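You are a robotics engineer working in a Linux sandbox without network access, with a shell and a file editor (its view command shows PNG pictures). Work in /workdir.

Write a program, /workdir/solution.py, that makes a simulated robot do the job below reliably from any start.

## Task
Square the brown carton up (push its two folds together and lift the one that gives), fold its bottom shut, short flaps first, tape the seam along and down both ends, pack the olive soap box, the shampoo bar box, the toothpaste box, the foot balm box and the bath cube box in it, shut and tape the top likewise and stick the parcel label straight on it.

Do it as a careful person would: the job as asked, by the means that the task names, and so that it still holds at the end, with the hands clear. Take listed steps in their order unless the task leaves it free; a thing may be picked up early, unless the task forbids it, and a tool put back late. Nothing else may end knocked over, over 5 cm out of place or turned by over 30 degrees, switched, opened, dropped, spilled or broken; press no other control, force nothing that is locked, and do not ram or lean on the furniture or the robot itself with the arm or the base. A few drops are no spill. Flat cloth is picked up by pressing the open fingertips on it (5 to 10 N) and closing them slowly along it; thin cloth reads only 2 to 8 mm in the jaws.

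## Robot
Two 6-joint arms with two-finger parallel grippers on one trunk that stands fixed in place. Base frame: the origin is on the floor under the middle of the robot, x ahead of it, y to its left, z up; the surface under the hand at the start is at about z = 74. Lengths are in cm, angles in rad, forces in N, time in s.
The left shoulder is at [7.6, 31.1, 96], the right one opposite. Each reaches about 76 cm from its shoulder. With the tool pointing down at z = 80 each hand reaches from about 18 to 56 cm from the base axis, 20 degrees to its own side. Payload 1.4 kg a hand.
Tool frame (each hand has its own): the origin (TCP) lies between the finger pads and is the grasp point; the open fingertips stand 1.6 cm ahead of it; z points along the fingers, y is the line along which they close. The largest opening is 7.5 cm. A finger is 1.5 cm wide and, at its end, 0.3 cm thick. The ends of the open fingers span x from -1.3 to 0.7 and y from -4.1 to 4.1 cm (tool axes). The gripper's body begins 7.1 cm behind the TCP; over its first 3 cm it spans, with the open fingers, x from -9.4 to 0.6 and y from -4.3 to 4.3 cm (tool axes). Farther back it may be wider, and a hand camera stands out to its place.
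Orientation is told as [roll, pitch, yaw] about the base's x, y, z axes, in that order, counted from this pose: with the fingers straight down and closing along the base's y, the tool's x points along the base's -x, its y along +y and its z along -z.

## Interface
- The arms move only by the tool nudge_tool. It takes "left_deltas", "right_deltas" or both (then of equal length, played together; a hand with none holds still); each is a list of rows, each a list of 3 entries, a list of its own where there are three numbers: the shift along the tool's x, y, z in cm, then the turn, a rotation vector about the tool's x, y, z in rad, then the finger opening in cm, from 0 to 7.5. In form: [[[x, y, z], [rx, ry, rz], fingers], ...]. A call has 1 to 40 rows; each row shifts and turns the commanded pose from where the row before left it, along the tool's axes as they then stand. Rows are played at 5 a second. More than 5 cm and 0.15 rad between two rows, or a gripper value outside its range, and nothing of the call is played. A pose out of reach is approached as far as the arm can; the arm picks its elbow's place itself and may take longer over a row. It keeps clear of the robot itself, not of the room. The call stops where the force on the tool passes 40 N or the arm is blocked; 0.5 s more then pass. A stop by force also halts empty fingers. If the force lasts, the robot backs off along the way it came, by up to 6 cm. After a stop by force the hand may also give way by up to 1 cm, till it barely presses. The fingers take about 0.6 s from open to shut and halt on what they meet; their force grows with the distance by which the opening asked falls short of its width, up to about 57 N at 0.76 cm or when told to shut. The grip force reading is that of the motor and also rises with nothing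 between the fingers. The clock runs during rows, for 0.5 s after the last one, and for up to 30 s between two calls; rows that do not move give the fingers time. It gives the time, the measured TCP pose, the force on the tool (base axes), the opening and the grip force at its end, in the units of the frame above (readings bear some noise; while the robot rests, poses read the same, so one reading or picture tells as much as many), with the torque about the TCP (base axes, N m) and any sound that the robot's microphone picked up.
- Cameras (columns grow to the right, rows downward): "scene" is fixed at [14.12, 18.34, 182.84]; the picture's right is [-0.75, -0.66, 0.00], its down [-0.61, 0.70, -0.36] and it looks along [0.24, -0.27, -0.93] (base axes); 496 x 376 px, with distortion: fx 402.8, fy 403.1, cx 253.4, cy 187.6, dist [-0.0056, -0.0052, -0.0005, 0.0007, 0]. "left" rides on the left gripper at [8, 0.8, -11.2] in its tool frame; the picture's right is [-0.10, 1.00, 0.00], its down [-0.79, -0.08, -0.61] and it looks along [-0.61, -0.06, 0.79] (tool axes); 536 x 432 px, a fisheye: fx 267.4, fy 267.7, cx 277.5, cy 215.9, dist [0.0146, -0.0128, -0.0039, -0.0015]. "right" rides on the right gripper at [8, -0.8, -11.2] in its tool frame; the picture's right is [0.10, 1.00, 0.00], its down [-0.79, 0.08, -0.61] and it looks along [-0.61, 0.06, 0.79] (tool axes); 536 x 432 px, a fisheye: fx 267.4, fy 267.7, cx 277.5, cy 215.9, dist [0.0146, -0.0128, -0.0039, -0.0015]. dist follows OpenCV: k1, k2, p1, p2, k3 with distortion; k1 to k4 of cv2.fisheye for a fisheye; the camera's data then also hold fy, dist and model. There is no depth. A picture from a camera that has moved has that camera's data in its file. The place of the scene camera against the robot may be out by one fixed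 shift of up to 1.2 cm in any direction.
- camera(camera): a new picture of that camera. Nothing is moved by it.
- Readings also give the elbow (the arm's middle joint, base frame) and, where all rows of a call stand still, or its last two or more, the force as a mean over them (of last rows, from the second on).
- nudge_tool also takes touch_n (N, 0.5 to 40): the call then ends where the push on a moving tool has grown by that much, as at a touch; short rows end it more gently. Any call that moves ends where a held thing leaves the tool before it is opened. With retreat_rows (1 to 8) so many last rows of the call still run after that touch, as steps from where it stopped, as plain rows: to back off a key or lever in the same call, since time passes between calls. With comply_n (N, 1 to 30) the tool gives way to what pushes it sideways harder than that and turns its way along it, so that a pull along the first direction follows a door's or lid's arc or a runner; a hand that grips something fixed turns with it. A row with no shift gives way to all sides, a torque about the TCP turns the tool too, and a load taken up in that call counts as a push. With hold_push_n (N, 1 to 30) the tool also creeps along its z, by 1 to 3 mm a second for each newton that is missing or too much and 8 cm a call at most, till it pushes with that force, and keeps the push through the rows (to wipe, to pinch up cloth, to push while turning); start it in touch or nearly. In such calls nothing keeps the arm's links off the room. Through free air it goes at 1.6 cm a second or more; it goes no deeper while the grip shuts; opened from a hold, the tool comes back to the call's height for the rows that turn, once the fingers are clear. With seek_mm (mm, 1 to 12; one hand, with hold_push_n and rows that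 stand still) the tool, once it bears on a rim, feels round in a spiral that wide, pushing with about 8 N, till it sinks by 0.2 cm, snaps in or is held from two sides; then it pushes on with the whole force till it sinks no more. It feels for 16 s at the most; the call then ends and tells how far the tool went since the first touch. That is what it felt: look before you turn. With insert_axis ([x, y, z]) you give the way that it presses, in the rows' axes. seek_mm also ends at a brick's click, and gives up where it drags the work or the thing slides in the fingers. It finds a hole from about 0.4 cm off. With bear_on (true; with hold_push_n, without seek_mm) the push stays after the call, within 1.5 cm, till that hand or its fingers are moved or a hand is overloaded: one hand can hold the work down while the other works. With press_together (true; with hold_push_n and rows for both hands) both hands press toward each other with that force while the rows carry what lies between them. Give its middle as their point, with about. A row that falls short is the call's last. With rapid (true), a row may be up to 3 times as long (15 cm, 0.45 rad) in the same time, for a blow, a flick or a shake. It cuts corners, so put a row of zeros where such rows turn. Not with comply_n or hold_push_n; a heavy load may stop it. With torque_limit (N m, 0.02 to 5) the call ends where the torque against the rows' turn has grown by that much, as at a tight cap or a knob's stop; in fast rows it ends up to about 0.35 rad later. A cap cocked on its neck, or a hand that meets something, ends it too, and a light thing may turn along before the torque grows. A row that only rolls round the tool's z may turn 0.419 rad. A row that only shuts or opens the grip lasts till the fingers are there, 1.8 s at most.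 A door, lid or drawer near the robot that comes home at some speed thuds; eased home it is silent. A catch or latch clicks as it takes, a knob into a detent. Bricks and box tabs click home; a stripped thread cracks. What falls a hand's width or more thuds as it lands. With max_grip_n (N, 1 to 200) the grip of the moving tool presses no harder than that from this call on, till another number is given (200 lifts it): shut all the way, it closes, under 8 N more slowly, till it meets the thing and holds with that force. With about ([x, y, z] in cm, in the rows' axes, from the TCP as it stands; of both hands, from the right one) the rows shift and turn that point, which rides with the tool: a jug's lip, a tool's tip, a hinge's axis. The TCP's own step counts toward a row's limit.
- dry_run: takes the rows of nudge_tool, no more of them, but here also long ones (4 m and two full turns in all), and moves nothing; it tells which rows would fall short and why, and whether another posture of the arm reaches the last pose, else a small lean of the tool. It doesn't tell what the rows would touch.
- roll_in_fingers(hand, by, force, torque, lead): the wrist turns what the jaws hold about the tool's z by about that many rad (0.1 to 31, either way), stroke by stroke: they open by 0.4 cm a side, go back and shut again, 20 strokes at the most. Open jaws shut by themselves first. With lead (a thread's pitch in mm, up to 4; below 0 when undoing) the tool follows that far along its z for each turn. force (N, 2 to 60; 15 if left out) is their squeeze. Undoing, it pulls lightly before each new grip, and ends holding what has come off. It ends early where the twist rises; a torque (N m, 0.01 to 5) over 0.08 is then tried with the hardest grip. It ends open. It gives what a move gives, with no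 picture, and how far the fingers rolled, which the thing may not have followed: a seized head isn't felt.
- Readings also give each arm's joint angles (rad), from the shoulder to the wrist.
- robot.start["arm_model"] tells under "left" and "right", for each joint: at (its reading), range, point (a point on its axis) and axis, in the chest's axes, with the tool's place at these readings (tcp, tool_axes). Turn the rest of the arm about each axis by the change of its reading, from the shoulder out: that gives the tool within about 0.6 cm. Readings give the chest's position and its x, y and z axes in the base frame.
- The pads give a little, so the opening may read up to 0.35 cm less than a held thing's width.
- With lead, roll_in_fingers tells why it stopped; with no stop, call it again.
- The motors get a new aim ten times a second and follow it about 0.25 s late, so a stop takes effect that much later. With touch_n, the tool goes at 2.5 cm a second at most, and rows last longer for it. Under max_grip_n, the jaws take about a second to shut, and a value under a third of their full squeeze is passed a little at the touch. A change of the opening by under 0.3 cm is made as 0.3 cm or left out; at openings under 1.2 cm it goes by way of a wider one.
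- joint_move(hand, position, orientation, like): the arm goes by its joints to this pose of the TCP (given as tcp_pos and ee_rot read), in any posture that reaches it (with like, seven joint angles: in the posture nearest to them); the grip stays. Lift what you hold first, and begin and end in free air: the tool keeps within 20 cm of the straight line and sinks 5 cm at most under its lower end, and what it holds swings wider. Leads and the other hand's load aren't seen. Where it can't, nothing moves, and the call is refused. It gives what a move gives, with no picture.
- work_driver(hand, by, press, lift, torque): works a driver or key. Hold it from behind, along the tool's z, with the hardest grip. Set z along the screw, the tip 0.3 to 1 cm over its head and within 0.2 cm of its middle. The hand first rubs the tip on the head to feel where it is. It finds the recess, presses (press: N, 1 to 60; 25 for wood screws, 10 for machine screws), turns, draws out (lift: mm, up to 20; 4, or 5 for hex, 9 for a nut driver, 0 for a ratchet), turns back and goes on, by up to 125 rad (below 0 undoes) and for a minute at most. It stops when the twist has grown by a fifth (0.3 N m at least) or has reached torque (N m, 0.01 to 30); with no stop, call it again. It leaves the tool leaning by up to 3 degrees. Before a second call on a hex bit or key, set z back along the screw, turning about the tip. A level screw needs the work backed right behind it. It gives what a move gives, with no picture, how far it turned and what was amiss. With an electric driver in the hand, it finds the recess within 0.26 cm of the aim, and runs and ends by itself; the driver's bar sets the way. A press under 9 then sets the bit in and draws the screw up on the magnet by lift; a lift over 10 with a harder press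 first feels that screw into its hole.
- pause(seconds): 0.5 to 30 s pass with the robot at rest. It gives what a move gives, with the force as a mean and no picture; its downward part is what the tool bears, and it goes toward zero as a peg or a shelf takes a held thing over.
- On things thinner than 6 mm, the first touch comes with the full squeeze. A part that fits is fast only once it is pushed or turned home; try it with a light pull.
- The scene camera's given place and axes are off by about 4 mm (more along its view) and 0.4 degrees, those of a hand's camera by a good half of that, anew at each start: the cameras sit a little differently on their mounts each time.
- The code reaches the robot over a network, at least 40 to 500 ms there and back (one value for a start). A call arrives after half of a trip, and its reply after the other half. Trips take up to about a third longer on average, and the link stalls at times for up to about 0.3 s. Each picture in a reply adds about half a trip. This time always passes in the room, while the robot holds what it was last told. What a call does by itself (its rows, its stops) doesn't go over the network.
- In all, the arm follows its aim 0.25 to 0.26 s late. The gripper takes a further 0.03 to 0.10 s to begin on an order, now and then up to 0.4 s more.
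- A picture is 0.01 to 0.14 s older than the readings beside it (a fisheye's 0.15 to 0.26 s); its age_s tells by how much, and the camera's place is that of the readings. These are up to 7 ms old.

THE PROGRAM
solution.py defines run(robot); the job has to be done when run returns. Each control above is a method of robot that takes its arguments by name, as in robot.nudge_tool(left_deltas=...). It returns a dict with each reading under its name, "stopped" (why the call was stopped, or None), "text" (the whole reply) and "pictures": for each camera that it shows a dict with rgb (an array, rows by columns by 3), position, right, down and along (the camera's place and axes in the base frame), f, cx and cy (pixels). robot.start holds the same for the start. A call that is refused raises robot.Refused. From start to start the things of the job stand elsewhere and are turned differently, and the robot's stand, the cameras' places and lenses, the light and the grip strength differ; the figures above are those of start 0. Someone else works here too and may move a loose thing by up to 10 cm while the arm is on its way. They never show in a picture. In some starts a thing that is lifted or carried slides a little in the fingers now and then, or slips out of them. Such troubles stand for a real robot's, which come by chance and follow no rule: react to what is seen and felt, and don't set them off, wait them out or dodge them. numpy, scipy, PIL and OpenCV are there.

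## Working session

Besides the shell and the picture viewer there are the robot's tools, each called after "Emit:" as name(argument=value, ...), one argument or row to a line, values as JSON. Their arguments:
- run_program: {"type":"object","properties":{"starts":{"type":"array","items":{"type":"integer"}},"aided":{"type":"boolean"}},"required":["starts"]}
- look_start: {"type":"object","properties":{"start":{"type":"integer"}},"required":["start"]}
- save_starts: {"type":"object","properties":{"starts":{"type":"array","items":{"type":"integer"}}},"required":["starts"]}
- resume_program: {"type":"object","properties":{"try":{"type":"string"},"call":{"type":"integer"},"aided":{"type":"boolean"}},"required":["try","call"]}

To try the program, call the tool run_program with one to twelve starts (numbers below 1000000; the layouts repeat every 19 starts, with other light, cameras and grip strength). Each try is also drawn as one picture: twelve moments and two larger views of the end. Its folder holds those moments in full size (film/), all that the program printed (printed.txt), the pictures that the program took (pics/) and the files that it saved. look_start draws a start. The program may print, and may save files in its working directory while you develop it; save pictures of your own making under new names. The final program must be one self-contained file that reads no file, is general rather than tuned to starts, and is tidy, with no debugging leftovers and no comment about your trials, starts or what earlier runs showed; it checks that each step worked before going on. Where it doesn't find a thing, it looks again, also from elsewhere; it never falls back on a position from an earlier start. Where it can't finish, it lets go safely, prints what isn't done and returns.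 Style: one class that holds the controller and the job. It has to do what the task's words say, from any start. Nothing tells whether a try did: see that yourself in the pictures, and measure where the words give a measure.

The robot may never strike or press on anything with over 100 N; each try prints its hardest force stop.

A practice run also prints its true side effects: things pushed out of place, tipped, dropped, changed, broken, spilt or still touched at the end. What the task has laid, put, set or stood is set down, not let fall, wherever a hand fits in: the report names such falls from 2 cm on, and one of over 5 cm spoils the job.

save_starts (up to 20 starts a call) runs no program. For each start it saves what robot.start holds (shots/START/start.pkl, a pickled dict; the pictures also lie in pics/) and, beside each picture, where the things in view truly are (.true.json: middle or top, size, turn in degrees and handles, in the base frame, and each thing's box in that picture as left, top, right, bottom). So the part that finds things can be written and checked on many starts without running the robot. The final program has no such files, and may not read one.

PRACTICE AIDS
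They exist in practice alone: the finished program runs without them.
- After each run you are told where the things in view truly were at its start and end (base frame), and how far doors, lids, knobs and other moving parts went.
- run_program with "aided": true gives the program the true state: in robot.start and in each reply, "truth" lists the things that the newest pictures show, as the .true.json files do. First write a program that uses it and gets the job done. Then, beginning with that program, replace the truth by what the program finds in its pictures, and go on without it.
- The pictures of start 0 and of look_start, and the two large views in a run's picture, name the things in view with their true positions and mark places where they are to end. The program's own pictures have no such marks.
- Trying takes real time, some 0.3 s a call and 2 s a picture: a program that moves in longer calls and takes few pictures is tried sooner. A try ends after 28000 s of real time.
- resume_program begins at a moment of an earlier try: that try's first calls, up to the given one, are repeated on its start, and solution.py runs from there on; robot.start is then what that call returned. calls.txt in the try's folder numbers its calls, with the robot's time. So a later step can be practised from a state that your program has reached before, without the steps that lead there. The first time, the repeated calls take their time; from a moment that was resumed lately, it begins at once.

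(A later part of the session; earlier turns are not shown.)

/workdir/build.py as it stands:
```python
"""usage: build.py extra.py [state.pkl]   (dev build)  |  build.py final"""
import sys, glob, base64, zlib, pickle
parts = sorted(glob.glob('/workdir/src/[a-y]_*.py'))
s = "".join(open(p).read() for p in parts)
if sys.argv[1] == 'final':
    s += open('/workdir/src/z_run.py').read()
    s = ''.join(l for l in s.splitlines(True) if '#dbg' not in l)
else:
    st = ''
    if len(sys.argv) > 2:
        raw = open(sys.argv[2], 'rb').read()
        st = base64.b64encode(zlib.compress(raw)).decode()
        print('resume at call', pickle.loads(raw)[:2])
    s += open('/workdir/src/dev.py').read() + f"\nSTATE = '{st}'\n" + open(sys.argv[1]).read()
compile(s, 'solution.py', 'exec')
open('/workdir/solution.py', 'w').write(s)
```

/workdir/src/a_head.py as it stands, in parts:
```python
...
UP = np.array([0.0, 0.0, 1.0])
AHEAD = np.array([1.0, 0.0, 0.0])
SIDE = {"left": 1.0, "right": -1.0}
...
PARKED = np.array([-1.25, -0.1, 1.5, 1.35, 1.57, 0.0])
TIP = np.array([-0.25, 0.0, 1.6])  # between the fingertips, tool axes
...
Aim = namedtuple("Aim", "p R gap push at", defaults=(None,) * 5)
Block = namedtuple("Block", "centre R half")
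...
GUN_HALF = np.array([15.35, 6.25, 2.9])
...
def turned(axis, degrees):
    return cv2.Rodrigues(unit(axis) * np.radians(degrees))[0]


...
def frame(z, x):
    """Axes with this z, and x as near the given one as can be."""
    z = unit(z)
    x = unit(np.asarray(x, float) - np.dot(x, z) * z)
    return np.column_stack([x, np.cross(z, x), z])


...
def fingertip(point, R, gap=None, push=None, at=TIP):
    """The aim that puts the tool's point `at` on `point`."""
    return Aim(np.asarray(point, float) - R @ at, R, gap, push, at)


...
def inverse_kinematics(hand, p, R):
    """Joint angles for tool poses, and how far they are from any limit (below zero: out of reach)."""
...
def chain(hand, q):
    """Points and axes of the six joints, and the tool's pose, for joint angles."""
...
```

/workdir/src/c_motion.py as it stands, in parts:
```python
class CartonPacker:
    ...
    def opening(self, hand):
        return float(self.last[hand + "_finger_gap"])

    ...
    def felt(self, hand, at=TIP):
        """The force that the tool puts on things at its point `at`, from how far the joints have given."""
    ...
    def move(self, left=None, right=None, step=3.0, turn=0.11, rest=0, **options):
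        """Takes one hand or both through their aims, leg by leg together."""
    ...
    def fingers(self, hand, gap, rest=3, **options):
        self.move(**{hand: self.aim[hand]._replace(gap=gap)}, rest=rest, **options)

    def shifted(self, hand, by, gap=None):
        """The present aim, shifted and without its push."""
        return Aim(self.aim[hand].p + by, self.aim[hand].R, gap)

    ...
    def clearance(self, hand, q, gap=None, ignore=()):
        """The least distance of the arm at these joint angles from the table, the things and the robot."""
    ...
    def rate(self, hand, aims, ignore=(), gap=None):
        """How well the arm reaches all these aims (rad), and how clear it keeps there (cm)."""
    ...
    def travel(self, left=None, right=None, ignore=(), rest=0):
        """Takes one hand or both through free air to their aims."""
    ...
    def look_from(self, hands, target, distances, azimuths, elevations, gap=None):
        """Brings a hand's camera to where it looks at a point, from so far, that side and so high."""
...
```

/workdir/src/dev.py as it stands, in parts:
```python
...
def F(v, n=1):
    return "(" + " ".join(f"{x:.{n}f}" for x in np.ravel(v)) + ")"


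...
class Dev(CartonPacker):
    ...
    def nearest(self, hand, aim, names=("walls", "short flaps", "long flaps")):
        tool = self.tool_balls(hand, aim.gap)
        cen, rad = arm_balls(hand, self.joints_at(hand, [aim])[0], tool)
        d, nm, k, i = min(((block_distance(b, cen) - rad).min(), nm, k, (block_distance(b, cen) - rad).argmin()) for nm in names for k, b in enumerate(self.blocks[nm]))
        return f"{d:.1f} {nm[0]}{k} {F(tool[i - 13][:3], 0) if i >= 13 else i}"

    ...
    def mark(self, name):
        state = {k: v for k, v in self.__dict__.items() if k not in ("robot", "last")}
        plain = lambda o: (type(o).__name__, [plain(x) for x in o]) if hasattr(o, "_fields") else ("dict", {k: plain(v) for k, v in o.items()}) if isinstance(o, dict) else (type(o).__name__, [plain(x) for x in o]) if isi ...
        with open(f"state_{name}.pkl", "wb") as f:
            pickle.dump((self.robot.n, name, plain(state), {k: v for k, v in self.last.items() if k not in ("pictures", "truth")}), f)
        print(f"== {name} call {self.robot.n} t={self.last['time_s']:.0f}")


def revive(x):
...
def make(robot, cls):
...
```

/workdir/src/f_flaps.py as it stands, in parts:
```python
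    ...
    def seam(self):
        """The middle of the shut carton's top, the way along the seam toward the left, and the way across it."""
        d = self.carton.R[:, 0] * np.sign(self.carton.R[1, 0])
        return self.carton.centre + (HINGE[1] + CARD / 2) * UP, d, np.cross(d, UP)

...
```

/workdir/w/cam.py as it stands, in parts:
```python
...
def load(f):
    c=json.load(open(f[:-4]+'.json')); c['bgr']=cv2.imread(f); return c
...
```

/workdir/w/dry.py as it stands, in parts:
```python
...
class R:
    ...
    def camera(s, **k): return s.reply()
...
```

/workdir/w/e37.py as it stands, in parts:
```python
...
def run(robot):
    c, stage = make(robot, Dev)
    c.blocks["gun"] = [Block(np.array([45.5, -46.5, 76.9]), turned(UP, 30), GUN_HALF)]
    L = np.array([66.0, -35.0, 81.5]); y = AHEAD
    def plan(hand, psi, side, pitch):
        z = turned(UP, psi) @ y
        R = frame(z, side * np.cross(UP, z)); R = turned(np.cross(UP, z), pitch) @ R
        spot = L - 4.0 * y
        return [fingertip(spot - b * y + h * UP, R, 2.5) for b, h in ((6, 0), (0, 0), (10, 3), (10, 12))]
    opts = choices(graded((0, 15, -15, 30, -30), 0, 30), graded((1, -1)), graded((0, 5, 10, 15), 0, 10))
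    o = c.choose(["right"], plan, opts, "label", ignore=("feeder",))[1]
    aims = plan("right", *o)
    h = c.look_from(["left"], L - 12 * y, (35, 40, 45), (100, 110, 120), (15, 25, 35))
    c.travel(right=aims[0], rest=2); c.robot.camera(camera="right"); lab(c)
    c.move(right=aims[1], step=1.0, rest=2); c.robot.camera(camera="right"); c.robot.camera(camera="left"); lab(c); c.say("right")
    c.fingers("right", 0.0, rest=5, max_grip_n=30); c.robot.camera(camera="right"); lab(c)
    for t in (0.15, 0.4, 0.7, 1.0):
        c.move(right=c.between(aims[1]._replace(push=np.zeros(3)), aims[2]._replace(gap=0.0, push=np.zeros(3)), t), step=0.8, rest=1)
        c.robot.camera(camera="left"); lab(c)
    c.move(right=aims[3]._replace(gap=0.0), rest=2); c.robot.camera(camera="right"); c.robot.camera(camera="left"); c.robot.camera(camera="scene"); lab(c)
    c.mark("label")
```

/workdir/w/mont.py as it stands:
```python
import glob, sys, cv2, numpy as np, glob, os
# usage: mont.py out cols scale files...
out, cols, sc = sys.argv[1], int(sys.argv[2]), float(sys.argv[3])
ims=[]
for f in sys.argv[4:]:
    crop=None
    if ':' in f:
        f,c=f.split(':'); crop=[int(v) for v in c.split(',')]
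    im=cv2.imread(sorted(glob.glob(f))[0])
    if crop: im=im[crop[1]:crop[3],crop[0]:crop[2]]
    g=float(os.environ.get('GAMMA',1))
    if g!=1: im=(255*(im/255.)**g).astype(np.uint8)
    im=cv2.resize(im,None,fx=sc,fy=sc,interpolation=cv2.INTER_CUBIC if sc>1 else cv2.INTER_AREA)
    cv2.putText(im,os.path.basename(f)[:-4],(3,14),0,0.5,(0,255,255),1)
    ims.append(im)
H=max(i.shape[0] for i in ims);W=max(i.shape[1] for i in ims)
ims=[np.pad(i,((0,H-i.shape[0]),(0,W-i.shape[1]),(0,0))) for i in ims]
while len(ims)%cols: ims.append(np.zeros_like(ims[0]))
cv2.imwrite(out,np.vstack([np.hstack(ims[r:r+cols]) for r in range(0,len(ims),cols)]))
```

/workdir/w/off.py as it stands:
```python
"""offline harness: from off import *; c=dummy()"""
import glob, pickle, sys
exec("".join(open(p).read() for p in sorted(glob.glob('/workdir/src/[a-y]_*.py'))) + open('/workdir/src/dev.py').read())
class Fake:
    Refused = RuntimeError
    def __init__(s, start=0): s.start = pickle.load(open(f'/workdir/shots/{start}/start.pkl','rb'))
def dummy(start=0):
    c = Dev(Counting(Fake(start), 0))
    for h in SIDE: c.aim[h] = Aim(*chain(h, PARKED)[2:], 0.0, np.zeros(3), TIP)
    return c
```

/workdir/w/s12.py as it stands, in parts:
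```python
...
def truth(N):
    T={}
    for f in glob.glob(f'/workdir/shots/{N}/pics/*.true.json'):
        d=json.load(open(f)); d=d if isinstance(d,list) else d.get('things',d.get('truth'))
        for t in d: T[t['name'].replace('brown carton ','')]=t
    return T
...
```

```bash
cd /workdir; cat > w/s15.py <<'E'
from off import *
n,name,state,last=pickle.load(open('/workdir/runs/068_start17/state_back2.pkl','rb'))
c=dummy(17); c.__dict__.update(revive(state)); c.last=last
c.blocks["gun"] = [Block(np.array([45.5, -46.5, 76.9]), turned(UP, 30), GUN_HALF)]
L = np.array([66.0, -35.0, 81.5]); y = AHEAD
def plan(hand, psi, side, pitch):
    z = turned(UP, psi) @ y
    R = frame(z, side * np.cross(UP, z)); R = turned(np.cross(UP, z), pitch) @ R
    spot = L - 4.0 * y
    return [fingertip(spot - b * y + h * UP, R, 2.5) for b, h in ((6, 0), (0, 0), (10, 3), (10, 12))]
for psi in (-30,0,30):
  for side in (1,-1):
    for pitch in (0,10,20,30):
        aims=plan("right",psi,side,pitch)
        q,m=inverse_kinematics("right",np.array([a.p for a in aims]),np.array([a.R for a in aims]))
        print(psi,side,pitch,F(m,2),F(q[1],2),[c.nearest("right",a,("gun","carton","robot")) for a in aims[:2]], F(c.clearance("right",q,2.5,("feeder","gun","carton"))))
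E
cd w; python3 s15.py
```

```text
-30 1 0 (-0.34 -0.10 -0.44 -0.10) (0.01 1.17 2.04 -1.63 2.11 1.57) ['-0.6 g0 (-2 -2 -1)', '-2.5 g0 (-7 -3 -6)'] (1.2 2.6 -0.5 4.1)
-30 1 10 (-0.01 0.20 -0.07 0.36) (0.01 0.99 2.11 -1.33 2.10 1.67) ['-0.1 g0 (-4 -2 -2)', '-1.3 g0 (-8 -3 -8)'] (1.4 4.3 0.9 6.2)
-30 1 20 (0.28 0.28 0.28 0.28) (-0.00 0.85 2.11 -0.98 2.06 1.77) ['0.2 g0 (-1 -1 1)', '0.1 g0 (-7 -3 -6)'] (2.5 5.9 3.0 7.5)
-30 1 30 (0.21 0.21 0.21 0.21) (-0.02 0.74 2.04 -0.63 2.00 1.84) ['0.4 g0 (-1 -1 1)', '1.2 g0 (-4 -2 -2)'] (4.4 6.2 5.2 8.2)
-30 -1 0 (-0.14 0.08 -0.23 0.05) (0.18 1.22 1.81 -1.45 2.27 -1.57) ['-0.2 g0 (0 2 0)', '-0.2 c0 (-4 0 -18)'] (0.7 -0.0 2.7 4.9)
-30 -1 10 (0.20 0.40 0.16 0.50) (0.18 1.06 1.87 -1.13 2.26 -1.43) ['0.0 g0 (0 2 0)', '0.0 c0 (-4 0 -18)'] (0.7 0.3 2.7 6.8)
-30 -1 20 (0.58 0.68 0.57 0.66) (0.16 0.93 1.87 -0.78 2.21 -1.30) ['0.2 g0 (-1 1 1)', '1.4 g0 (-1 2 -4)'] (1.9 2.2 2.6 7.9)
-30 -1 30 (0.71 0.72 0.71 0.71) (0.14 0.85 1.79 -0.43 2.14 -1.19) ['0.4 g0 (-1 1 1)', '2.1 g0 (-1 2 -4)'] (4.0 5.0 3.2 8.4)
0 1 0 (-0.30 -0.08 -0.39 -0.06) (-0.24 1.17 2.00 -1.61 1.33 1.57) ['-3.2 g0 (-8 -3 -8)', '-3.2 g0 (-8 -3 -8)'] (2.6 2.6 2.5 4.2)
0 1 10 (-0.00 0.20 -0.05 0.35) (-0.24 1.01 2.07 -1.33 1.34 1.53) ['-1.5 g0 (-8 -3 -8)', '-1.5 g0 (-8 -3 -8)'] (4.3 4.3 4.3 6.1)
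0 1 20 (0.34 0.52 0.34 0.56) (-0.23 0.87 2.07 -1.01 1.35 1.49) ['0.1 g0 (-7 -3 -6)', '0.1 g0 (-7 -3 -6)'] (5.3 5.8 6.0 7.4)
0 1 30 (0.61 0.59 0.60 0.63) (-0.22 0.77 2.00 -0.66 1.38 1.46) ['0.4 g0 (-1 -1 1)', '1.2 g0 (-2 -2 -1)'] (5.8 6.2 7.3 8.1)
0 -1 0 (-0.35 -0.12 -0.46 -0.11) (-0.02 1.17 2.05 -1.65 1.55 -1.57) ['-0.6 g0 (0 2 -1)', '-1.9 g0 (-1 3 -6)'] (2.6 2.6 2.1 4.0)
0 -1 10 (-0.06 0.16 -0.12 0.31) (-0.02 1.00 2.12 -1.37 1.55 -1.57) ['-0.1 g0 (-0 2 -2)', '-1.3 g0 (-1 3 -6)'] (4.2 4.3 3.9 5.9)
0 -1 20 (0.29 0.47 0.28 0.47) (-0.02 0.85 2.12 -1.05 1.55 -1.58) ['0.2 g0 (-1 1 1)', '0.1 g0 (-1 3 -6)'] (5.8 5.9 5.7 7.3)
0 -1 30 (0.47 0.47 0.47 0.47) (-0.02 0.75 2.05 -0.70 1.55 -1.58) ['0.4 g0 (-1 1 1)', '1.3 g0 (-1 2 -4)'] (6.2 6.2 7.1 8.0)
30 1 0 (-0.02 0.18 -0.10 0.15) (-0.40 1.26 1.66 -1.35 0.65 1.57) ['-3.2 g0 (-8 -3 -8)', '-3.2 g0 (-6 -3 -8)'] (2.6 2.6 4.3 5.6)
30 1 10 (0.40 0.50 0.39 0.42) (-0.39 1.10 1.72 -0.97 0.68 1.35) ['-1.5 g0 (-8 -3 -8)', '-1.5 g0 (-8 -3 -8)'] (4.3 4.3 6.5 7.5)
30 1 20 (0.52 0.56 0.49 0.49) (-0.38 0.98 1.70 -0.58 0.74 1.16) ['0.1 g0 (-7 -3 -6)', '0.1 g0 (-7 -3 -6)'] (5.9 5.9 7.9 8.4)
30 1 30 (0.60 0.63 0.58 0.58) (-0.36 0.91 1.62 -0.22 0.84 1.03) ['0.4 g0 (-1 -1 1)', '1.2 g0 (-4 -2 -2)'] (6.2 6.2 8.4 8.5)
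30 -1 0 (-0.27 -0.05 -0.36 -0.04) (-0.27 1.18 1.97 -1.58 0.78 -1.57) ['-2.5 g0 (-1 3 -8)', '-3.2 g0 (-1 3 -8)'] (2.6 2.6 2.8 4.6)
30 -1 10 (0.11 0.30 0.09 0.27) (-0.26 1.00 2.04 -1.23 0.80 -1.74) ['-1.5 g0 (-1 3 -8)', '-1.5 g0 (-3 3 -8)'] (4.3 4.3 5.2 6.8)
30 -1 20 (0.13 0.16 0.11 0.11) (-0.25 0.85 2.04 -0.85 0.85 -1.89) ['0.1 g0 (-1 3 -6)', '0.1 g0 (-4 3 -6)'] (5.9 5.9 7.0 8.0)
30 -1 30 (0.01 0.04 -0.01 -0.01) (-0.23 0.76 1.97 -0.49 0.94 -2.01) ['0.4 g0 (-1 1 1)', '1.2 g0 (-0 2 -2)'] (6.2 6.2 8.0 8.4)
```

```bash
cd /workdir; sed -i 's/graded((0, 5, 10, 15), 0, 10))/graded((20, 25, 30, 35), 20, 20))/' w/e37.py; python3 build.py w/e37.py runs/068_start17/state_back2.pkl && python3 w/dry.py 2>&1 | head -3
```

```text
resume at call (319, 'back2')
   choose label [(np.float64(-1.34), 'right', (0, 1, 25))]
   choose look at a thing [(-0.0, 'left', (35, 100, 15, 90))]
      [] 2.5 0.1 (-0.0 -0.0 0.0) None
```

Emit:
resume_program(
  try="068_start17",
  call=319,
  aided=true,
)

```text
start 17: the program ran to its end; ended at 744 s after 20 calls; force stops 0; side effects: kit label is still touched; shampoo bar box was let fall 2 cm into its place; picture: runs/070_start17/film.png
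truly, at the start (base frame, cm): brown carton middle [44.0, -7.0, 74.2], turned -90.0 degrees; olive soap box middle [37.2, 25.6, 75.5], turned -82.0 degrees; brown carton inside top [39.5, -7.0, 82.3], turned -90.0 degrees; shampoo bar box middle [47.0, 14.9, 75.5], turned 52.0 degrees; toothpaste box middle [51.0, 26.6, 75.5], turned 82.0 degrees; foot balm box middle [61.7, 2.4, 75.8], turned -160.0 degrees; bath cube box middle [64.6, 19.1, 75.6], turned -110.0 degrees; parcel label middle [66.0, -35.0, 81.5], turned -90.0 degrees; brown carton front bottom flap middle [34.9, -7.0, 74.2], turned to 0.0 degrees (shut 90.0, open 0.0); brown carton left bottom flap middle [35.3, -3.5, 74.8], turned to 0.0 degrees (shut 90.0, open 0.0); brown carton back bottom flap middle [34.9, -23.0, 75.1], turned to 0.0 degrees (shut 90.0, open 0.0); brown carton left wall middle [44.0, -3.5, 74.8], turned to 2.0 degrees (shut 90.0, open 0.0); brown carton back wall middle [44.0, -23.0, 75.1], turned to 178.0 degrees (shut 90.0, open 0.0); brown carton front top flap middle [53.1, -7.0, 74.2], turned to 0.0 degrees (shut 90.0, open 0.0); brown carton left top flap middle [52.7, -3.5, 74.8], turned to 0.0 degrees (shut 90.0, open 0.0); brown carton back top flap middle [53.1, -23.0, 75.1], turned to 0.0 degrees (shut 90.0, open 0.0)
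truly, at the end (base frame, cm): brown carton middle [44.2, 0.8, 79.2], turned -30.0 degrees; parcel label middle [55.0, -34.9, 90.4], turned -89.0 degrees; brown carton right top flap middle [46.9, -10.4, 83.9], turned to 90.0 degrees (shut 90.0, open 0.0); brown carton right wall middle [50.5, -12.3, 79.2], turned to 87.6 degrees (shut 90.0, open 0.0); brown carton back top flap middle [38.6, -10.2, 84.3], turned to 90.2 degrees (shut 90.0, open 0.0); brown carton front top flap middle [42.1, -2.8, 84.3], turned to 90.3 degrees (shut 90.0, open 0.0); blue tape gun middle [45.5, -46.5, 76.9], turned 30.0 degrees; brown carton left top flap middle [33.8, -2.5, 83.5], turned to 96.1 degrees (shut 90.0, open 0.0); label feeder middle [68.6, -35.0, 77.7], turned -90.0 degrees; brown carton left wall middle [30.2, -0.7, 79.2], turned to 87.6 degrees (shut 90.0, open 0.0); leaflet middle [85.4, -3.0, 87.3], turned -90.0 degrees
truly, parts that move: brown carton front bottom flap turns from 90 (shut) to 0 (open) degrees: 0 at the start, 0 to 0 on the way, 0 at the end; brown carton left bottom flap turns from 90 (shut) to 0 (open) degrees: 0 at the start, 0 to 0 on the way, 0 at the end; brown carton back bottom flap turns from 90 (shut) to 0 (open) degrees: 0 at the start, 0 to 0 on the way, 0 at the end; brown carton left wall turns from 90 (shut) to 0 (open) degrees: 2 at the start, 2 to 87.6 on the way, 87.6 at the end; brown carton back wall turns from 90 (shut) to 0 (open) degrees: 178 at the start, 178 to 178 on the way, 178 at the end; brown carton front top flap turns from 90 (shut) to 0 (open) degrees: 0 at the start, 0 to 90.3 on the way, 90.3 at the end; brown carton left top flap turns from 90 (shut) to 0 (open) degrees: 0 at the start, 0 to 96.1 on the way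, 96.1 at the end; brown carton back top flap turns from 90 (shut) to 0 (open) degrees: 0 at the start, 0 to 90.2 on the way, 90.2 at the end
   choose label [(np.float64(-1.34), 'right', (0, 1, 25))]
   choose look at a thing [(-0.0, 'left', (35, 100, 15, 90))]
      [{'centre': [66.0, -35.0, 81.5], 'size': [7.6, 11.4, 0.0], 'yaw': -90.0, 'tilt': 0, 'foot_top_z': [81.4, 81.6]}] 2.46 0.0 (3.3 0.7 -1.6) None
      [{'centre': [66.0, -35.0, 81.5], 'size': [7.6, 11.4, 0.0], 'yaw': -90.0, 'tilt': 0, 'foot_top_z': [81.4, 81.6]}] 2.46 0.1 (3.8 0.5 -2.0) None
[325]  r at=(61.9 -35.1 81.8) e=(-0.1 -0.1 0.3) f=(3.8 0.5 -2.0) g=2.46 
      [{'centre': [66.2, -35.0, 82.3], 'size': [7.6, 11.4, 0.0], 'yaw': -89.0, 'tilt': 1, 'foot_top_z': [81.5, 83.1]}] 0.01 50.6 (4.7 0.6 -3.2) None
      [{'centre': [65.0, -34.7, 82.3], 'size': [7.6, 11.4, 0.0], 'yaw': -89.0, 'tilt': 1, 'foot_top_z': [81.5, 83.1]}] 0.01 50.2 (-1.1 -0.5 -0.2) None
      [{'centre': [62.0, -34.7, 82.0], 'size': [7.6, 11.4, 0.0], 'yaw': -89.0, 'tilt': 7, 'foot_top_z': [81.1, 82.9]}] 0.01 50.4 (-1.0 -0.2 0.7) None
      [{'centre': [59.0, -34.7, 82.7], 'size': [7.6, 11.4, 0.0], 'yaw': -89.0, 'tilt': 11, 'foot_top_z': [81.4, 83.9]}] 0.01 49.9 (-1.2 -0.2 0.9) None
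      [{'centre': [55.1, -34.9, 81.3], 'size': [7.6, 11.4, 0.0], 'yaw': -89.0, 'tilt': 40, 'foot_top_z': [77.9, 84.8]}] 0.01 50.5 (-1.3 -0.2 0.9) None
      [{'centre': [55.0, -34.9, 90.4], 'size': [7.6, 11.4, 0.0], 'yaw': -89.0, 'tilt': 39, 'foot_top_z': [87.0, 93.7]}] 0.01 50.6 (1.5 0.3 -0.6) None
== label call 339 t=744
```

```bash
cd /workdir; ls runs/070_start17/pics | grep png | tr '\n' ' '; python3 w/mont.py w/m.png 4 0.9 $(ls runs/070_start17/pics/*.png | tail -n +2)
```

```text
378_scene.png 381_right.png 383_right.png 384_left.png 386_right.png 388_left.png 390_left.png 392_left.png 394_left.png 396_right.png 397_left.png 398_scene.png 
```

View /workdir/w/m.png

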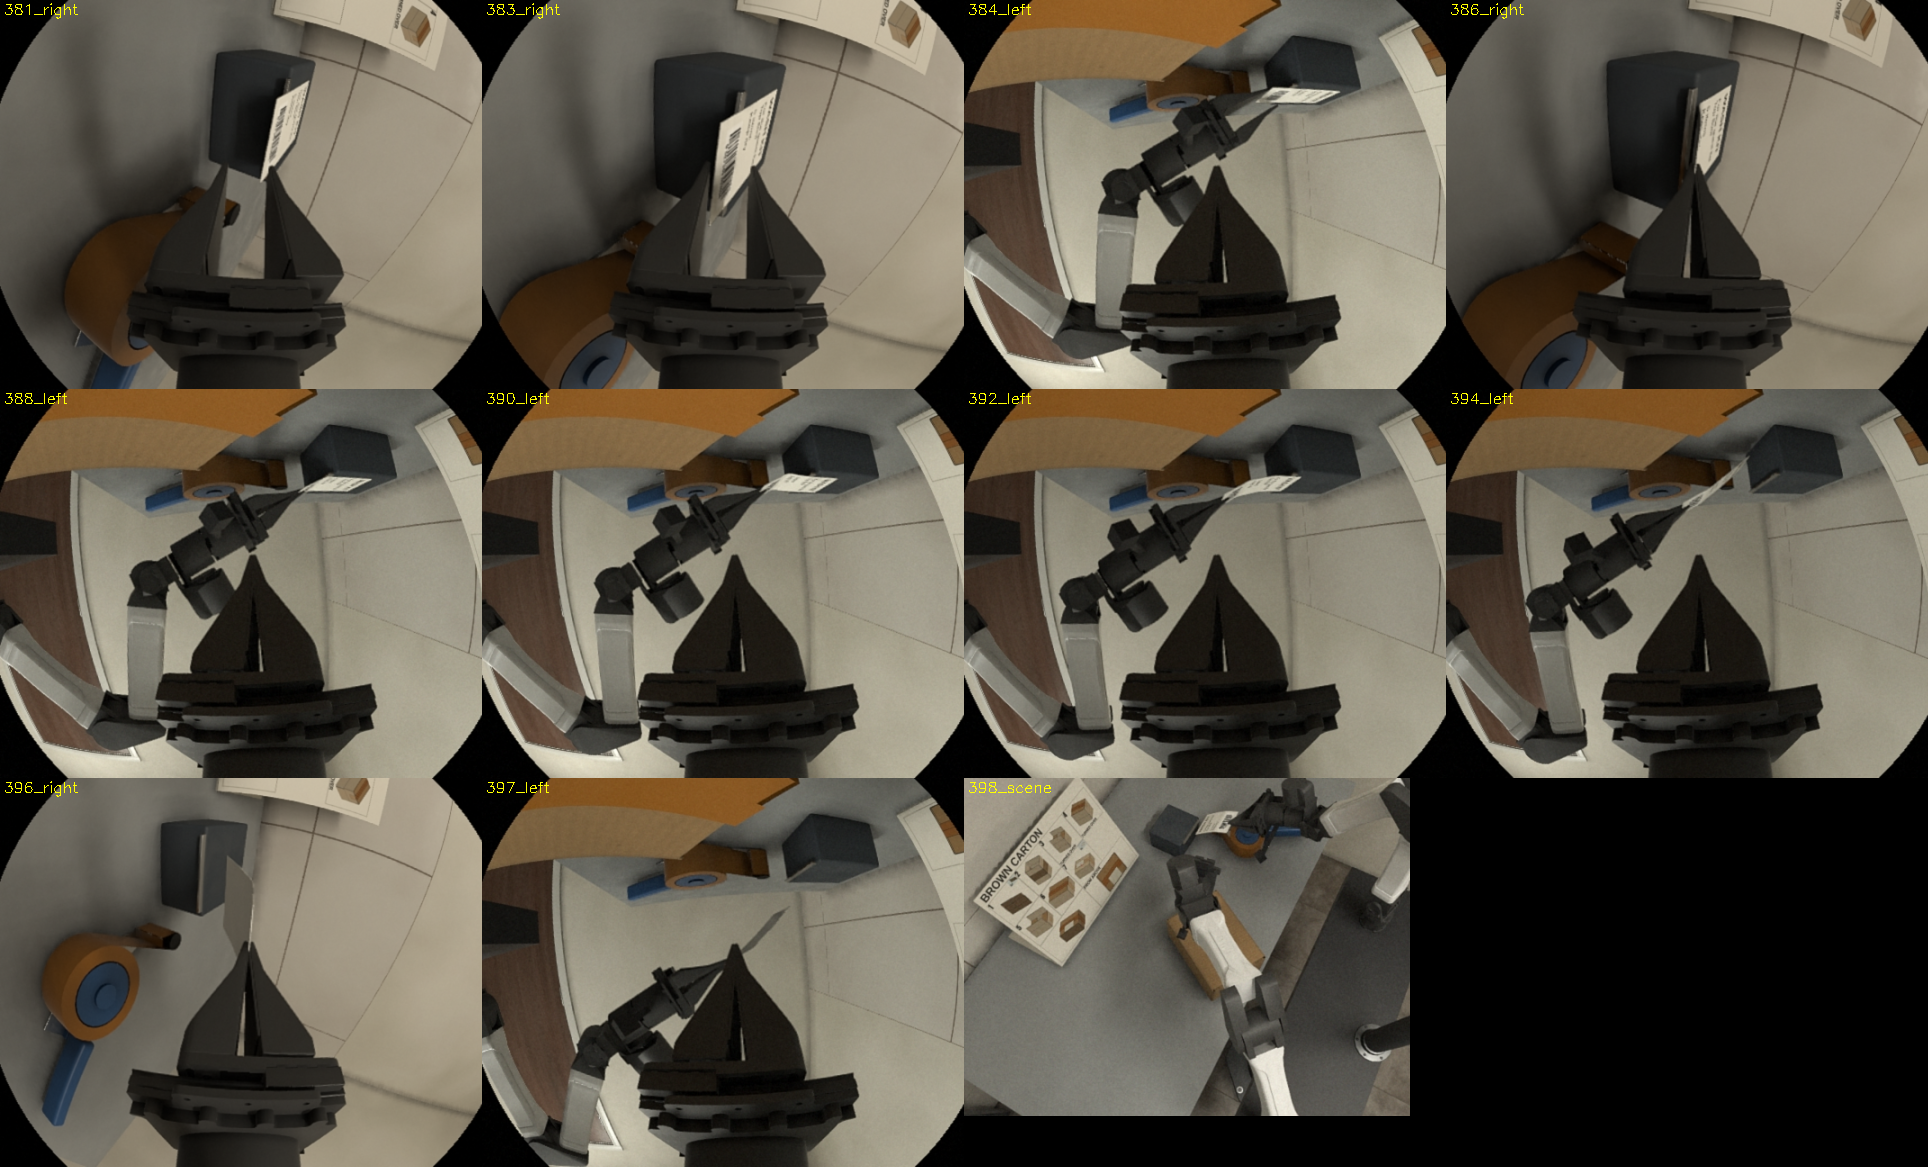

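```bash
cd /workdir; cat > w/s16.py <<'E'
from off import *
import json
n,name,state,last=pickle.load(open('/workdir/runs/068_start17/state_back2.pkl','rb'))
c=dummy(17); c.__dict__.update(revive(state)); c.last=last
for h in SIDE: c.aim[h] = Aim(*chain(h, PARKED)[2:], 0.0, np.zeros(3), TIP)
top,d,ac=c.seam()
def hold(spot,y,psi,side,pitch):
    z = turned(UP, psi) @ y
    return fingertip(spot, turned(np.cross(UP, y), pitch) @ frame(z, side * np.cross(UP, z)), 2.5)
for sgn in (-1,1):
  for psi in (-60,-45,-30,0,15,30,45,60):
    out=[]
    for side in (1,-1):
      for pitch in (25,35,45):
        best=(-9,-9)
        for off in (-2.5,2.5):
            y=sgn*d
            a=[hold(top-4*y+off*ac+h*UP,y,psi,side,pitch) for h in (0.6,8)]
            r=c.rate("right",a,("carton",))
            if r[0]>0.02: best=max(best,(min(r[1],0.5)+min(r[0],0.3),r[0],r[1],off))
        out.append(F(best[1:],2) if best[0]>-5 else "-")
    print(sgn,psi,*out)
E
cd w; python3 s16.py; cat s12.py | head -20
```

```text
-1 -60 - - - - - -
-1 -45 - - - - - -
-1 -30 - - - - - -
-1 0 - - - (0.31 -0.44 2.50) (0.45 -0.26 -2.50) (0.35 -0.34 2.50)
-1 15 - - - (0.32 -0.49 -2.50) (0.48 -0.36 -2.50) (0.61 -0.30 -2.50)
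-1 30 - - - (0.45 -0.62 2.50) (0.57 -0.51 2.50) (0.63 -0.27 -2.50)
-1 45 - - - (0.31 -1.05 -2.50) (0.54 -0.42 2.50) (0.37 -0.43 -2.50)
-1 60 - - - (0.02 -1.72 2.50) (0.23 -0.76 2.50) (0.38 -0.38 2.50)
1 -60 (0.11 -1.43 -2.50) (0.25 -0.76 2.50) (0.34 -0.38 2.50) - - -
1 -45 (0.18 -1.05 2.50) (0.29 -0.42 -2.50) (0.38 -0.43 -2.50) - - -
1 -30 - - (0.02 -0.27 -2.50) - - -
1 0 - - - - - -
1 15 - - - - - -
1 30 - - - - - -
1 45 - - - - - -
1 60 - - - - - -
import json,glob,numpy as np,cv2
def truth(N):
    T={}
    for f in glob.glob(f'/workdir/shots/{N}/pics/*.true.json'):
        d=json.load(open(f)); d=d if isinstance(d,list) else d.get('things',d.get('truth'))
        for t in d: T[t['name'].replace('brown carton ','')]=t
    return T
if __name__=="__main__":
  tiles=[]
  for N in range(19):
    T=truth(N); im=np.full((400,560,3),255,np.uint8)
    P=lambda p:(int(280-4*p[1]),int(380-4*p[0]))
    def rect(c,yaw,sx,sy,col,th=1):
        u=np.array([np.cos(np.radians(yaw)),np.sin(np.radians(yaw))]); v=np.array([-u[1],u[0]])
        pts=np.array([P(np.array(c[:2])+a*sx/2*u+b*sy/2*v) for a,b in((1,1),(1,-1),(-1,-1),(-1,1))])
        cv2.polylines(im,[pts],True,col,th) if th>0 else cv2.fillPoly(im,[pts],col)
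    for s in(1,-1):
        cv2.circle(im,P((6,30*s)),4*50,(220,220,220)); cv2.circle(im,P((6,30*s)),4*64,(235,200,200)); cv2.circle(im,P((6,30*s)),4,(0,0,0),-1)
    cv2.circle(im,P((42,-4)),4*18,(0,0,255))
    cols={'olive':(0,160,0),'shampoo':(160,160,0),'toothpaste':(120,120,120),'foot':(0,140,255),'bath':(160,0,160)}
```

```bash
cd /workdir; cat > w/e38.py <<'E'

def lab(c, s=""):
    t = [t for t in c.robot.truth or [] if "label" in t["name"] and "feeder" not in t["name"]]
    top, d, n = c.seam()
    print("     ", c.robot.n, s, [(F([(x["centre"] - top) @ v for v in (d, n, UP)]), x["yaw"], x["tilt"], x["foot_top_z"], x["size"]) for x in t], c.opening("right"), F(c.felt("right")), c.last["stopped"], *re.findall("heard.*", c.last["text"]))

def run(robot):
    c, stage = make(robot, Dev)
    c.blocks["gun"] = [Block(np.array([45.5, -46.5, 76.9]), turned(UP, 30), GUN_HALF)]
    L = np.array([66.0, -35.0, 81.5]); y = AHEAD
    top, d, n = c.seam()
    def hold(spot, y, psi, pitch, gap):
        z = turned(UP, psi) @ y
        return fingertip(spot, turned(np.cross(UP, y), pitch) @ frame(z, -np.cross(UP, z)), gap)
    psi = 10
    E = top - 5.7 * d - 2.5 * n
    def lay(phi, gap=0.0, back=0.0):
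        return hold(E + (9.5 * np.cos(np.radians(phi)) + back) * d + 9.5 * np.sin(np.radians(phi)) * UP, -d, psi, 27, gap)
    if stage == "back2":
        aims = [hold(L - (4 + b) * y + h * UP, y, psi, 27, g) for b, h, g in ((6, 0, 2.5), (0, 0, 2.5), (3, 1, 0), (8, 7, 0), (9, 14, 0))]
        c.travel(right=aims[0]); c.move(right=aims[1], step=1.0, rest=1); c.fingers("right", 0.0, rest=5, max_grip_n=30)
        c.move(right=aims[2:], step=1.2); c.robot.camera(camera="scene"); lab(c)
        c.look_from(["left"], top - 2.5 * n, (25, 30), (60, 70, 80, 90), (20, 30, 40))
        a = lay(45); c.travel(right=a._replace(p=a.p + 5 * UP), rest=2); c.robot.camera(camera="scene"); c.robot.camera(camera="right"); lab(c)
        c.mark("over")
    for phi in (45, 35, 25, 15, 8):
        c.move(right=lay(phi), step=1.0, rest=1); c.robot.camera(camera="left"); lab(c, phi)
    c.mark("laid")
    a = lay(8, 1.5); c.move(right=a._replace(p=a.p + 0.7 * UP), rest=3); c.robot.camera(camera="left"); lab(c, "open")
    for back in (1.5, 3, 6):
        a = lay(8, 1.5, back); c.move(right=a._replace(p=a.p + 0.7 * UP), step=0.7); c.robot.camera(camera="left"); lab(c, back)
    c.move(right=c.shifted("right", 6 * UP)); c.robot.camera(camera="left"); lab(c); c.robot.camera(camera="scene")
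    c.mark("left")
E
python3 build.py w/e38.py runs/068_start17/state_back2.pkl && python3 w/dry.py 2>&1 | tail -30 | grep -v "\[\]"
```

```text
resume at call (319, 'back2')
   choose look at a thing [(-0.2, 'left', (25, 70, 20, 90))]
== over
== laid
== left
calls 16 time 34
```

Emit:
resume_program(
  try="068_start17",
  call=319,
  aided=true,
)

```text
start 17: the program ran to its end; ended at 757 s after 30 calls; force stops 0; side effects: shampoo bar box was let fall 2 cm into its place; picture: runs/071_start17/film.png
truly, at the start (base frame, cm): brown carton middle [44.0, -7.0, 74.2], turned -90.0 degrees; olive soap box middle [37.2, 25.6, 75.5], turned -82.0 degrees; brown carton inside top [39.5, -7.0, 82.3], turned -90.0 degrees; shampoo bar box middle [47.0, 14.9, 75.5], turned 52.0 degrees; toothpaste box middle [51.0, 26.6, 75.5], turned 82.0 degrees; foot balm box middle [61.7, 2.4, 75.8], turned -160.0 degrees; bath cube box middle [64.6, 19.1, 75.6], turned -110.0 degrees; parcel label middle [66.0, -35.0, 81.5], turned -90.0 degrees; brown carton front bottom flap middle [34.9, -7.0, 74.2], turned to 0.0 degrees (shut 90.0, open 0.0); brown carton left bottom flap middle [35.3, -3.5, 74.8], turned to 0.0 degrees (shut 90.0, open 0.0); brown carton back bottom flap middle [34.9, -23.0, 75.1], turned to 0.0 degrees (shut 90.0, open 0.0); brown carton left wall middle [44.0, -3.5, 74.8], turned to 2.0 degrees (shut 90.0, open 0.0); brown carton back wall middle [44.0, -23.0, 75.1], turned to 178.0 degrees (shut 90.0, open 0.0); brown carton front top flap middle [53.1, -7.0, 74.2], turned to 0.0 degrees (shut 90.0, open 0.0); brown carton left top flap middle [52.7, -3.5, 74.8], turned to 0.0 degrees (shut 90.0, open 0.0); brown carton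 back top flap middle [53.1, -23.0, 75.1], turned to 0.0 degrees (shut 90.0, open 0.0)
truly, at the end (base frame, cm): brown carton middle [44.1, 0.8, 79.2], turned -30.0 degrees; parcel label middle [39.2, -8.6, 84.6], turned -118.0 degrees; brown carton front top flap middle [42.1, -2.7, 84.3], turned to 90.3 degrees (shut 90.0, open 0.0); brown carton left top flap middle [33.8, -2.5, 83.5], turned to 96.1 degrees (shut 90.0, open 0.0); brown carton left wall middle [30.2, -0.6, 79.2], turned to 87.6 degrees (shut 90.0, open 0.0); brown carton back top flap middle [38.6, -10.2, 84.3], turned to 90.2 degrees (shut 90.0, open 0.0); brown carton right top flap middle [46.9, -10.4, 83.9], turned to 90.0 degrees (shut 90.0, open 0.0); brown carton back wall middle [36.5, -13.7, 79.2], turned to 92.4 degrees (shut 90.0, open 0.0); brown carton front bottom flap middle [42.1, -2.7, 74.2], turned to 90.0 degrees (shut 90.0, open 0.0); brown carton right wall middle [50.5, -12.3, 79.2], turned to 87.6 degrees (shut 90.0, open 0.0)
truly, parts that move: brown carton front bottom flap turns from 90 (shut) to 0 (open) degrees: 0 at the start, 0 to 90 on the way, 90 at the end; brown carton left bottom flap turns from 90 (shut) to 0 (open) degrees: 0 at the start, 0 to 89.7 on the way, 89.7 at the end; brown carton back bottom flap turns from 90 (shut) to 0 (open) degrees: 0 at the start, 0 to 0 on the way, 0 at the end; brown carton left wall turns from 90 (shut) to 0 (open) degrees: 2 at the start, 2 to 87.6 on the way, 87.6 at the end; brown carton back wall turns from 90 (shut) to 0 (open) degrees: 178 at the start, 92.4 to 178 on the way, 92.4 at the end; brown carton front top flap turns from 90 (shut) to 0 (open) degrees: 0 at the start, 0 to 90.3 on the way, 90.3 at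 the end; brown carton left top flap turns from 90 (shut) to 0 (open) degrees: 0 at the start, 0 to 96.1 on the way, 96.1 at the end; brown carton back top flap turns from 90 (shut) to 0 (open) degrees: 0 at the start, 0 to 90.2 on the way, 90.2 at the end
      324  [('(-28.0 -16.8 7.9)', -89.0, 40, [89.1, 96.0], [7.6, 11.4, 0.0])] 0.01 (0.5 0.3 -0.2) None
   choose look at a thing [(-0.2, 'left', (25, 70, 20, 90))]
      328  [('(-2.1 -2.4 9.2)', -118.0, 38, [90.5, 97.1], [7.6, 11.4, 0.0])] 0.01 (2.0 -0.1 -0.2) None
== over call 328 t=742
      330 45 [('(-2.1 -2.2 4.4)', -118.0, 39, [85.7, 92.3], [7.6, 11.4, 0.0])] 0.01 (3.1 -0.3 -0.8) None
      332 35 [('(-1.3 -2.3 3.1)', -118.0, 39, [84.4, 91.0], [7.6, 11.4, 0.0])] 0.01 (1.8 -0.3 -0.4) None
      334 25 [('(-1.0 -2.3 2.4)', -118.0, 28, [84.4, 89.5], [7.6, 11.4, 0.0])] 0.01 (1.3 -0.2 -0.2) None
      336 15 [('(-0.8 -2.4 1.6)', -118.0, 18, [84.4, 88.0], [7.6, 11.4, 0.0])] 0.01 (1.6 -0.2 -0.4) None
      338 8 [('(-0.5 -2.4 1.0)', -118.0, 8, [84.4, 86.8], [7.6, 11.4, 0.0])] 0.01 (2.7 0.0 -0.5) None
== laid call 338 t=750
      340 open [('(-0.5 -2.4 0.8)', -118.0, 8, [84.5, 86.3], [7.6, 11.4, 0.0])] 1.51 (0.6 0.1 0.7) None
      342 1.5 [('(-0.4 -2.5 0.0)', -118.0, 1, [84.4, 84.7], [7.6, 11.4, 0.0])] 1.51 (1.5 -0.3 -0.2) None
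      344 3 [('(-0.4 -2.5 0.0)', -118.0, 1, [84.4, 84.7], [7.6, 11.4, 0.0])] 1.51 (0.7 -0.3 0.2) None
      346 6 [('(-0.4 -2.5 0.0)', -118.0, 1, [84.4, 84.7], [7.6, 11.4, 0.0])] 1.51 (1.2 -0.3 -0.1) None
      348  [('(-0.4 -2.5 0.0)', -118.0, 1, [84.4, 84.7], [7.6, 11.4, 0.0])] 1.51 (0.1 0.2 0.7) None
== left call 349 t=757
```

```bash
cd /workdir; ls runs/071_start17/pics | grep png | tr '\n' ' '; python3 w/mont.py w/m.png 4 0.9 $(ls runs/071_start17/pics/*.png | tail -n +3 | sed -n '1,2p;4p;7,9p;12,13p')
```

```text
378_scene.png 383_scene.png 386_scene.png 387_right.png 389_left.png 391_left.png 393_left.png 395_left.png 397_left.png 399_left.png 401_left.png 403_left.png 405_left.png 407_left.png 408_scene.png 
```

View /workdir/w/m.png

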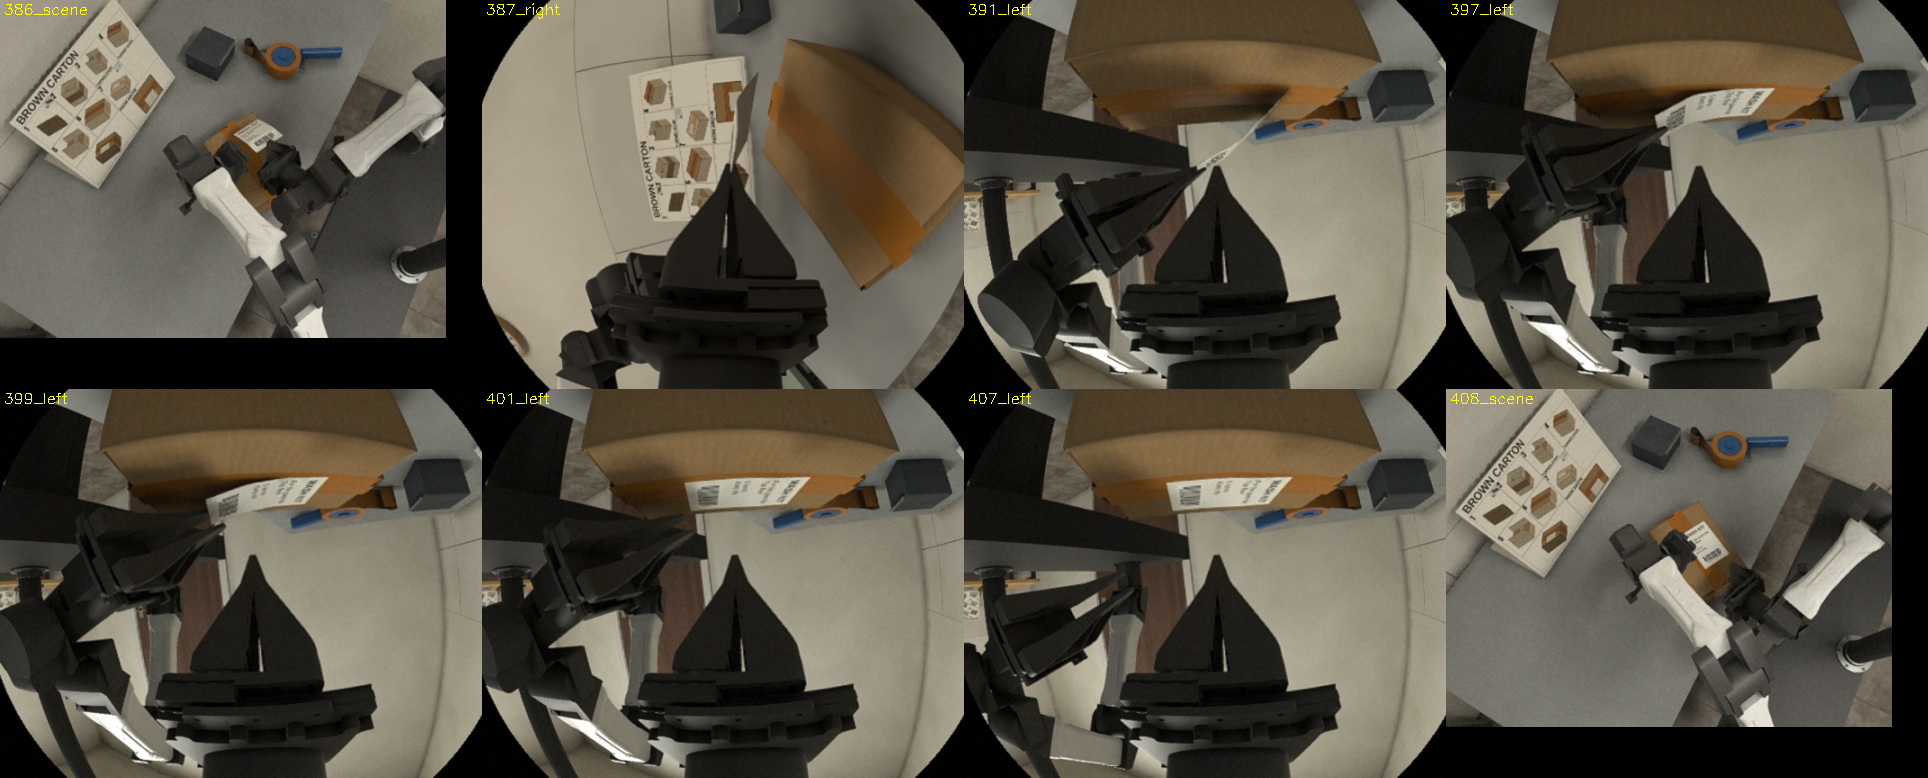

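```bash
cd /workdir
cd w; python3 - <<'E'
from s12 import truth
import numpy as np
for N in range(19):
    T=truth(N); g=T.get("blue tape gun"); l=T["parcel label"]; c=T["brown carton"]; f=T.get("leaflet")
    u=np.array([np.cos(np.radians(c["yaw"])),np.sin(np.radians(c["yaw"]))]); cc=np.array(c["centre"][:2])+8*u
    print(N,"flat",np.round(cc),c["yaw"],"gun",g and (g["centre"][:2],g["yaw"]),"label",l["centre"][:2],l["yaw"]+90,"leaf",f and (f["centre"][:2],f["yaw"]), [k for k in T if "box" not in k and "flap" not in k and "wall" not in k and k not in("blue tape gun","parcel label","brown carton","leaflet","inside","label feeder")])
E
python3 s12.py; ls *.png
```

```text
0 flat [ 40. -24.] -109.0 gun ([49.9, -55.6], -4.0) label [63.9, -34.3] -8.0 leaf None []
1 flat [ 28. -16.] -92.0 gun None label [58.7, -36.7] 6.0 leaf None []
2 flat [44. -5.] -90.0 gun None label [66.0, -25.0] 0.0 leaf None []
3 flat [ 32. -13.] -66.0 gun ([36.2, -48.5], 22.0) label [59.5, -30.9] -24.0 leaf None []
4 flat [ 36. -16.] -82.0 gun None label [61.6, -34.8] -1.0 leaf None []
5 flat [ 44. -20.] -90.0 gun ([47.9, -46.9], 16.0) label [72.4, -41.0] 28.0 leaf None []
6 flat [ 44. -18.] -113.0 gun None label [72.0, -36.4] -16.0 leaf None []
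7 flat [ 34. -10.] -90.0 gun None label [56.0, -30.0] 0.0 leaf None []
8 flat [ 31. -18.] -76.0 gun None label [64.8, -35.9] 27.0 leaf None []
9 flat [ 43. -12.] -92.0 gun None label [69.4, -31.8] 24.0 leaf None []
10 flat [ 49. -20.] -90.0 gun None label [71.0, -40.0] 0.0 leaf None []
all0.png
all1.png
board.png
m.png
m2.png
r0.png
s0.pngTraceback (most recent call last):
  File "<stdin>", line 4, in <module>
KeyError: 'brown carton'
```

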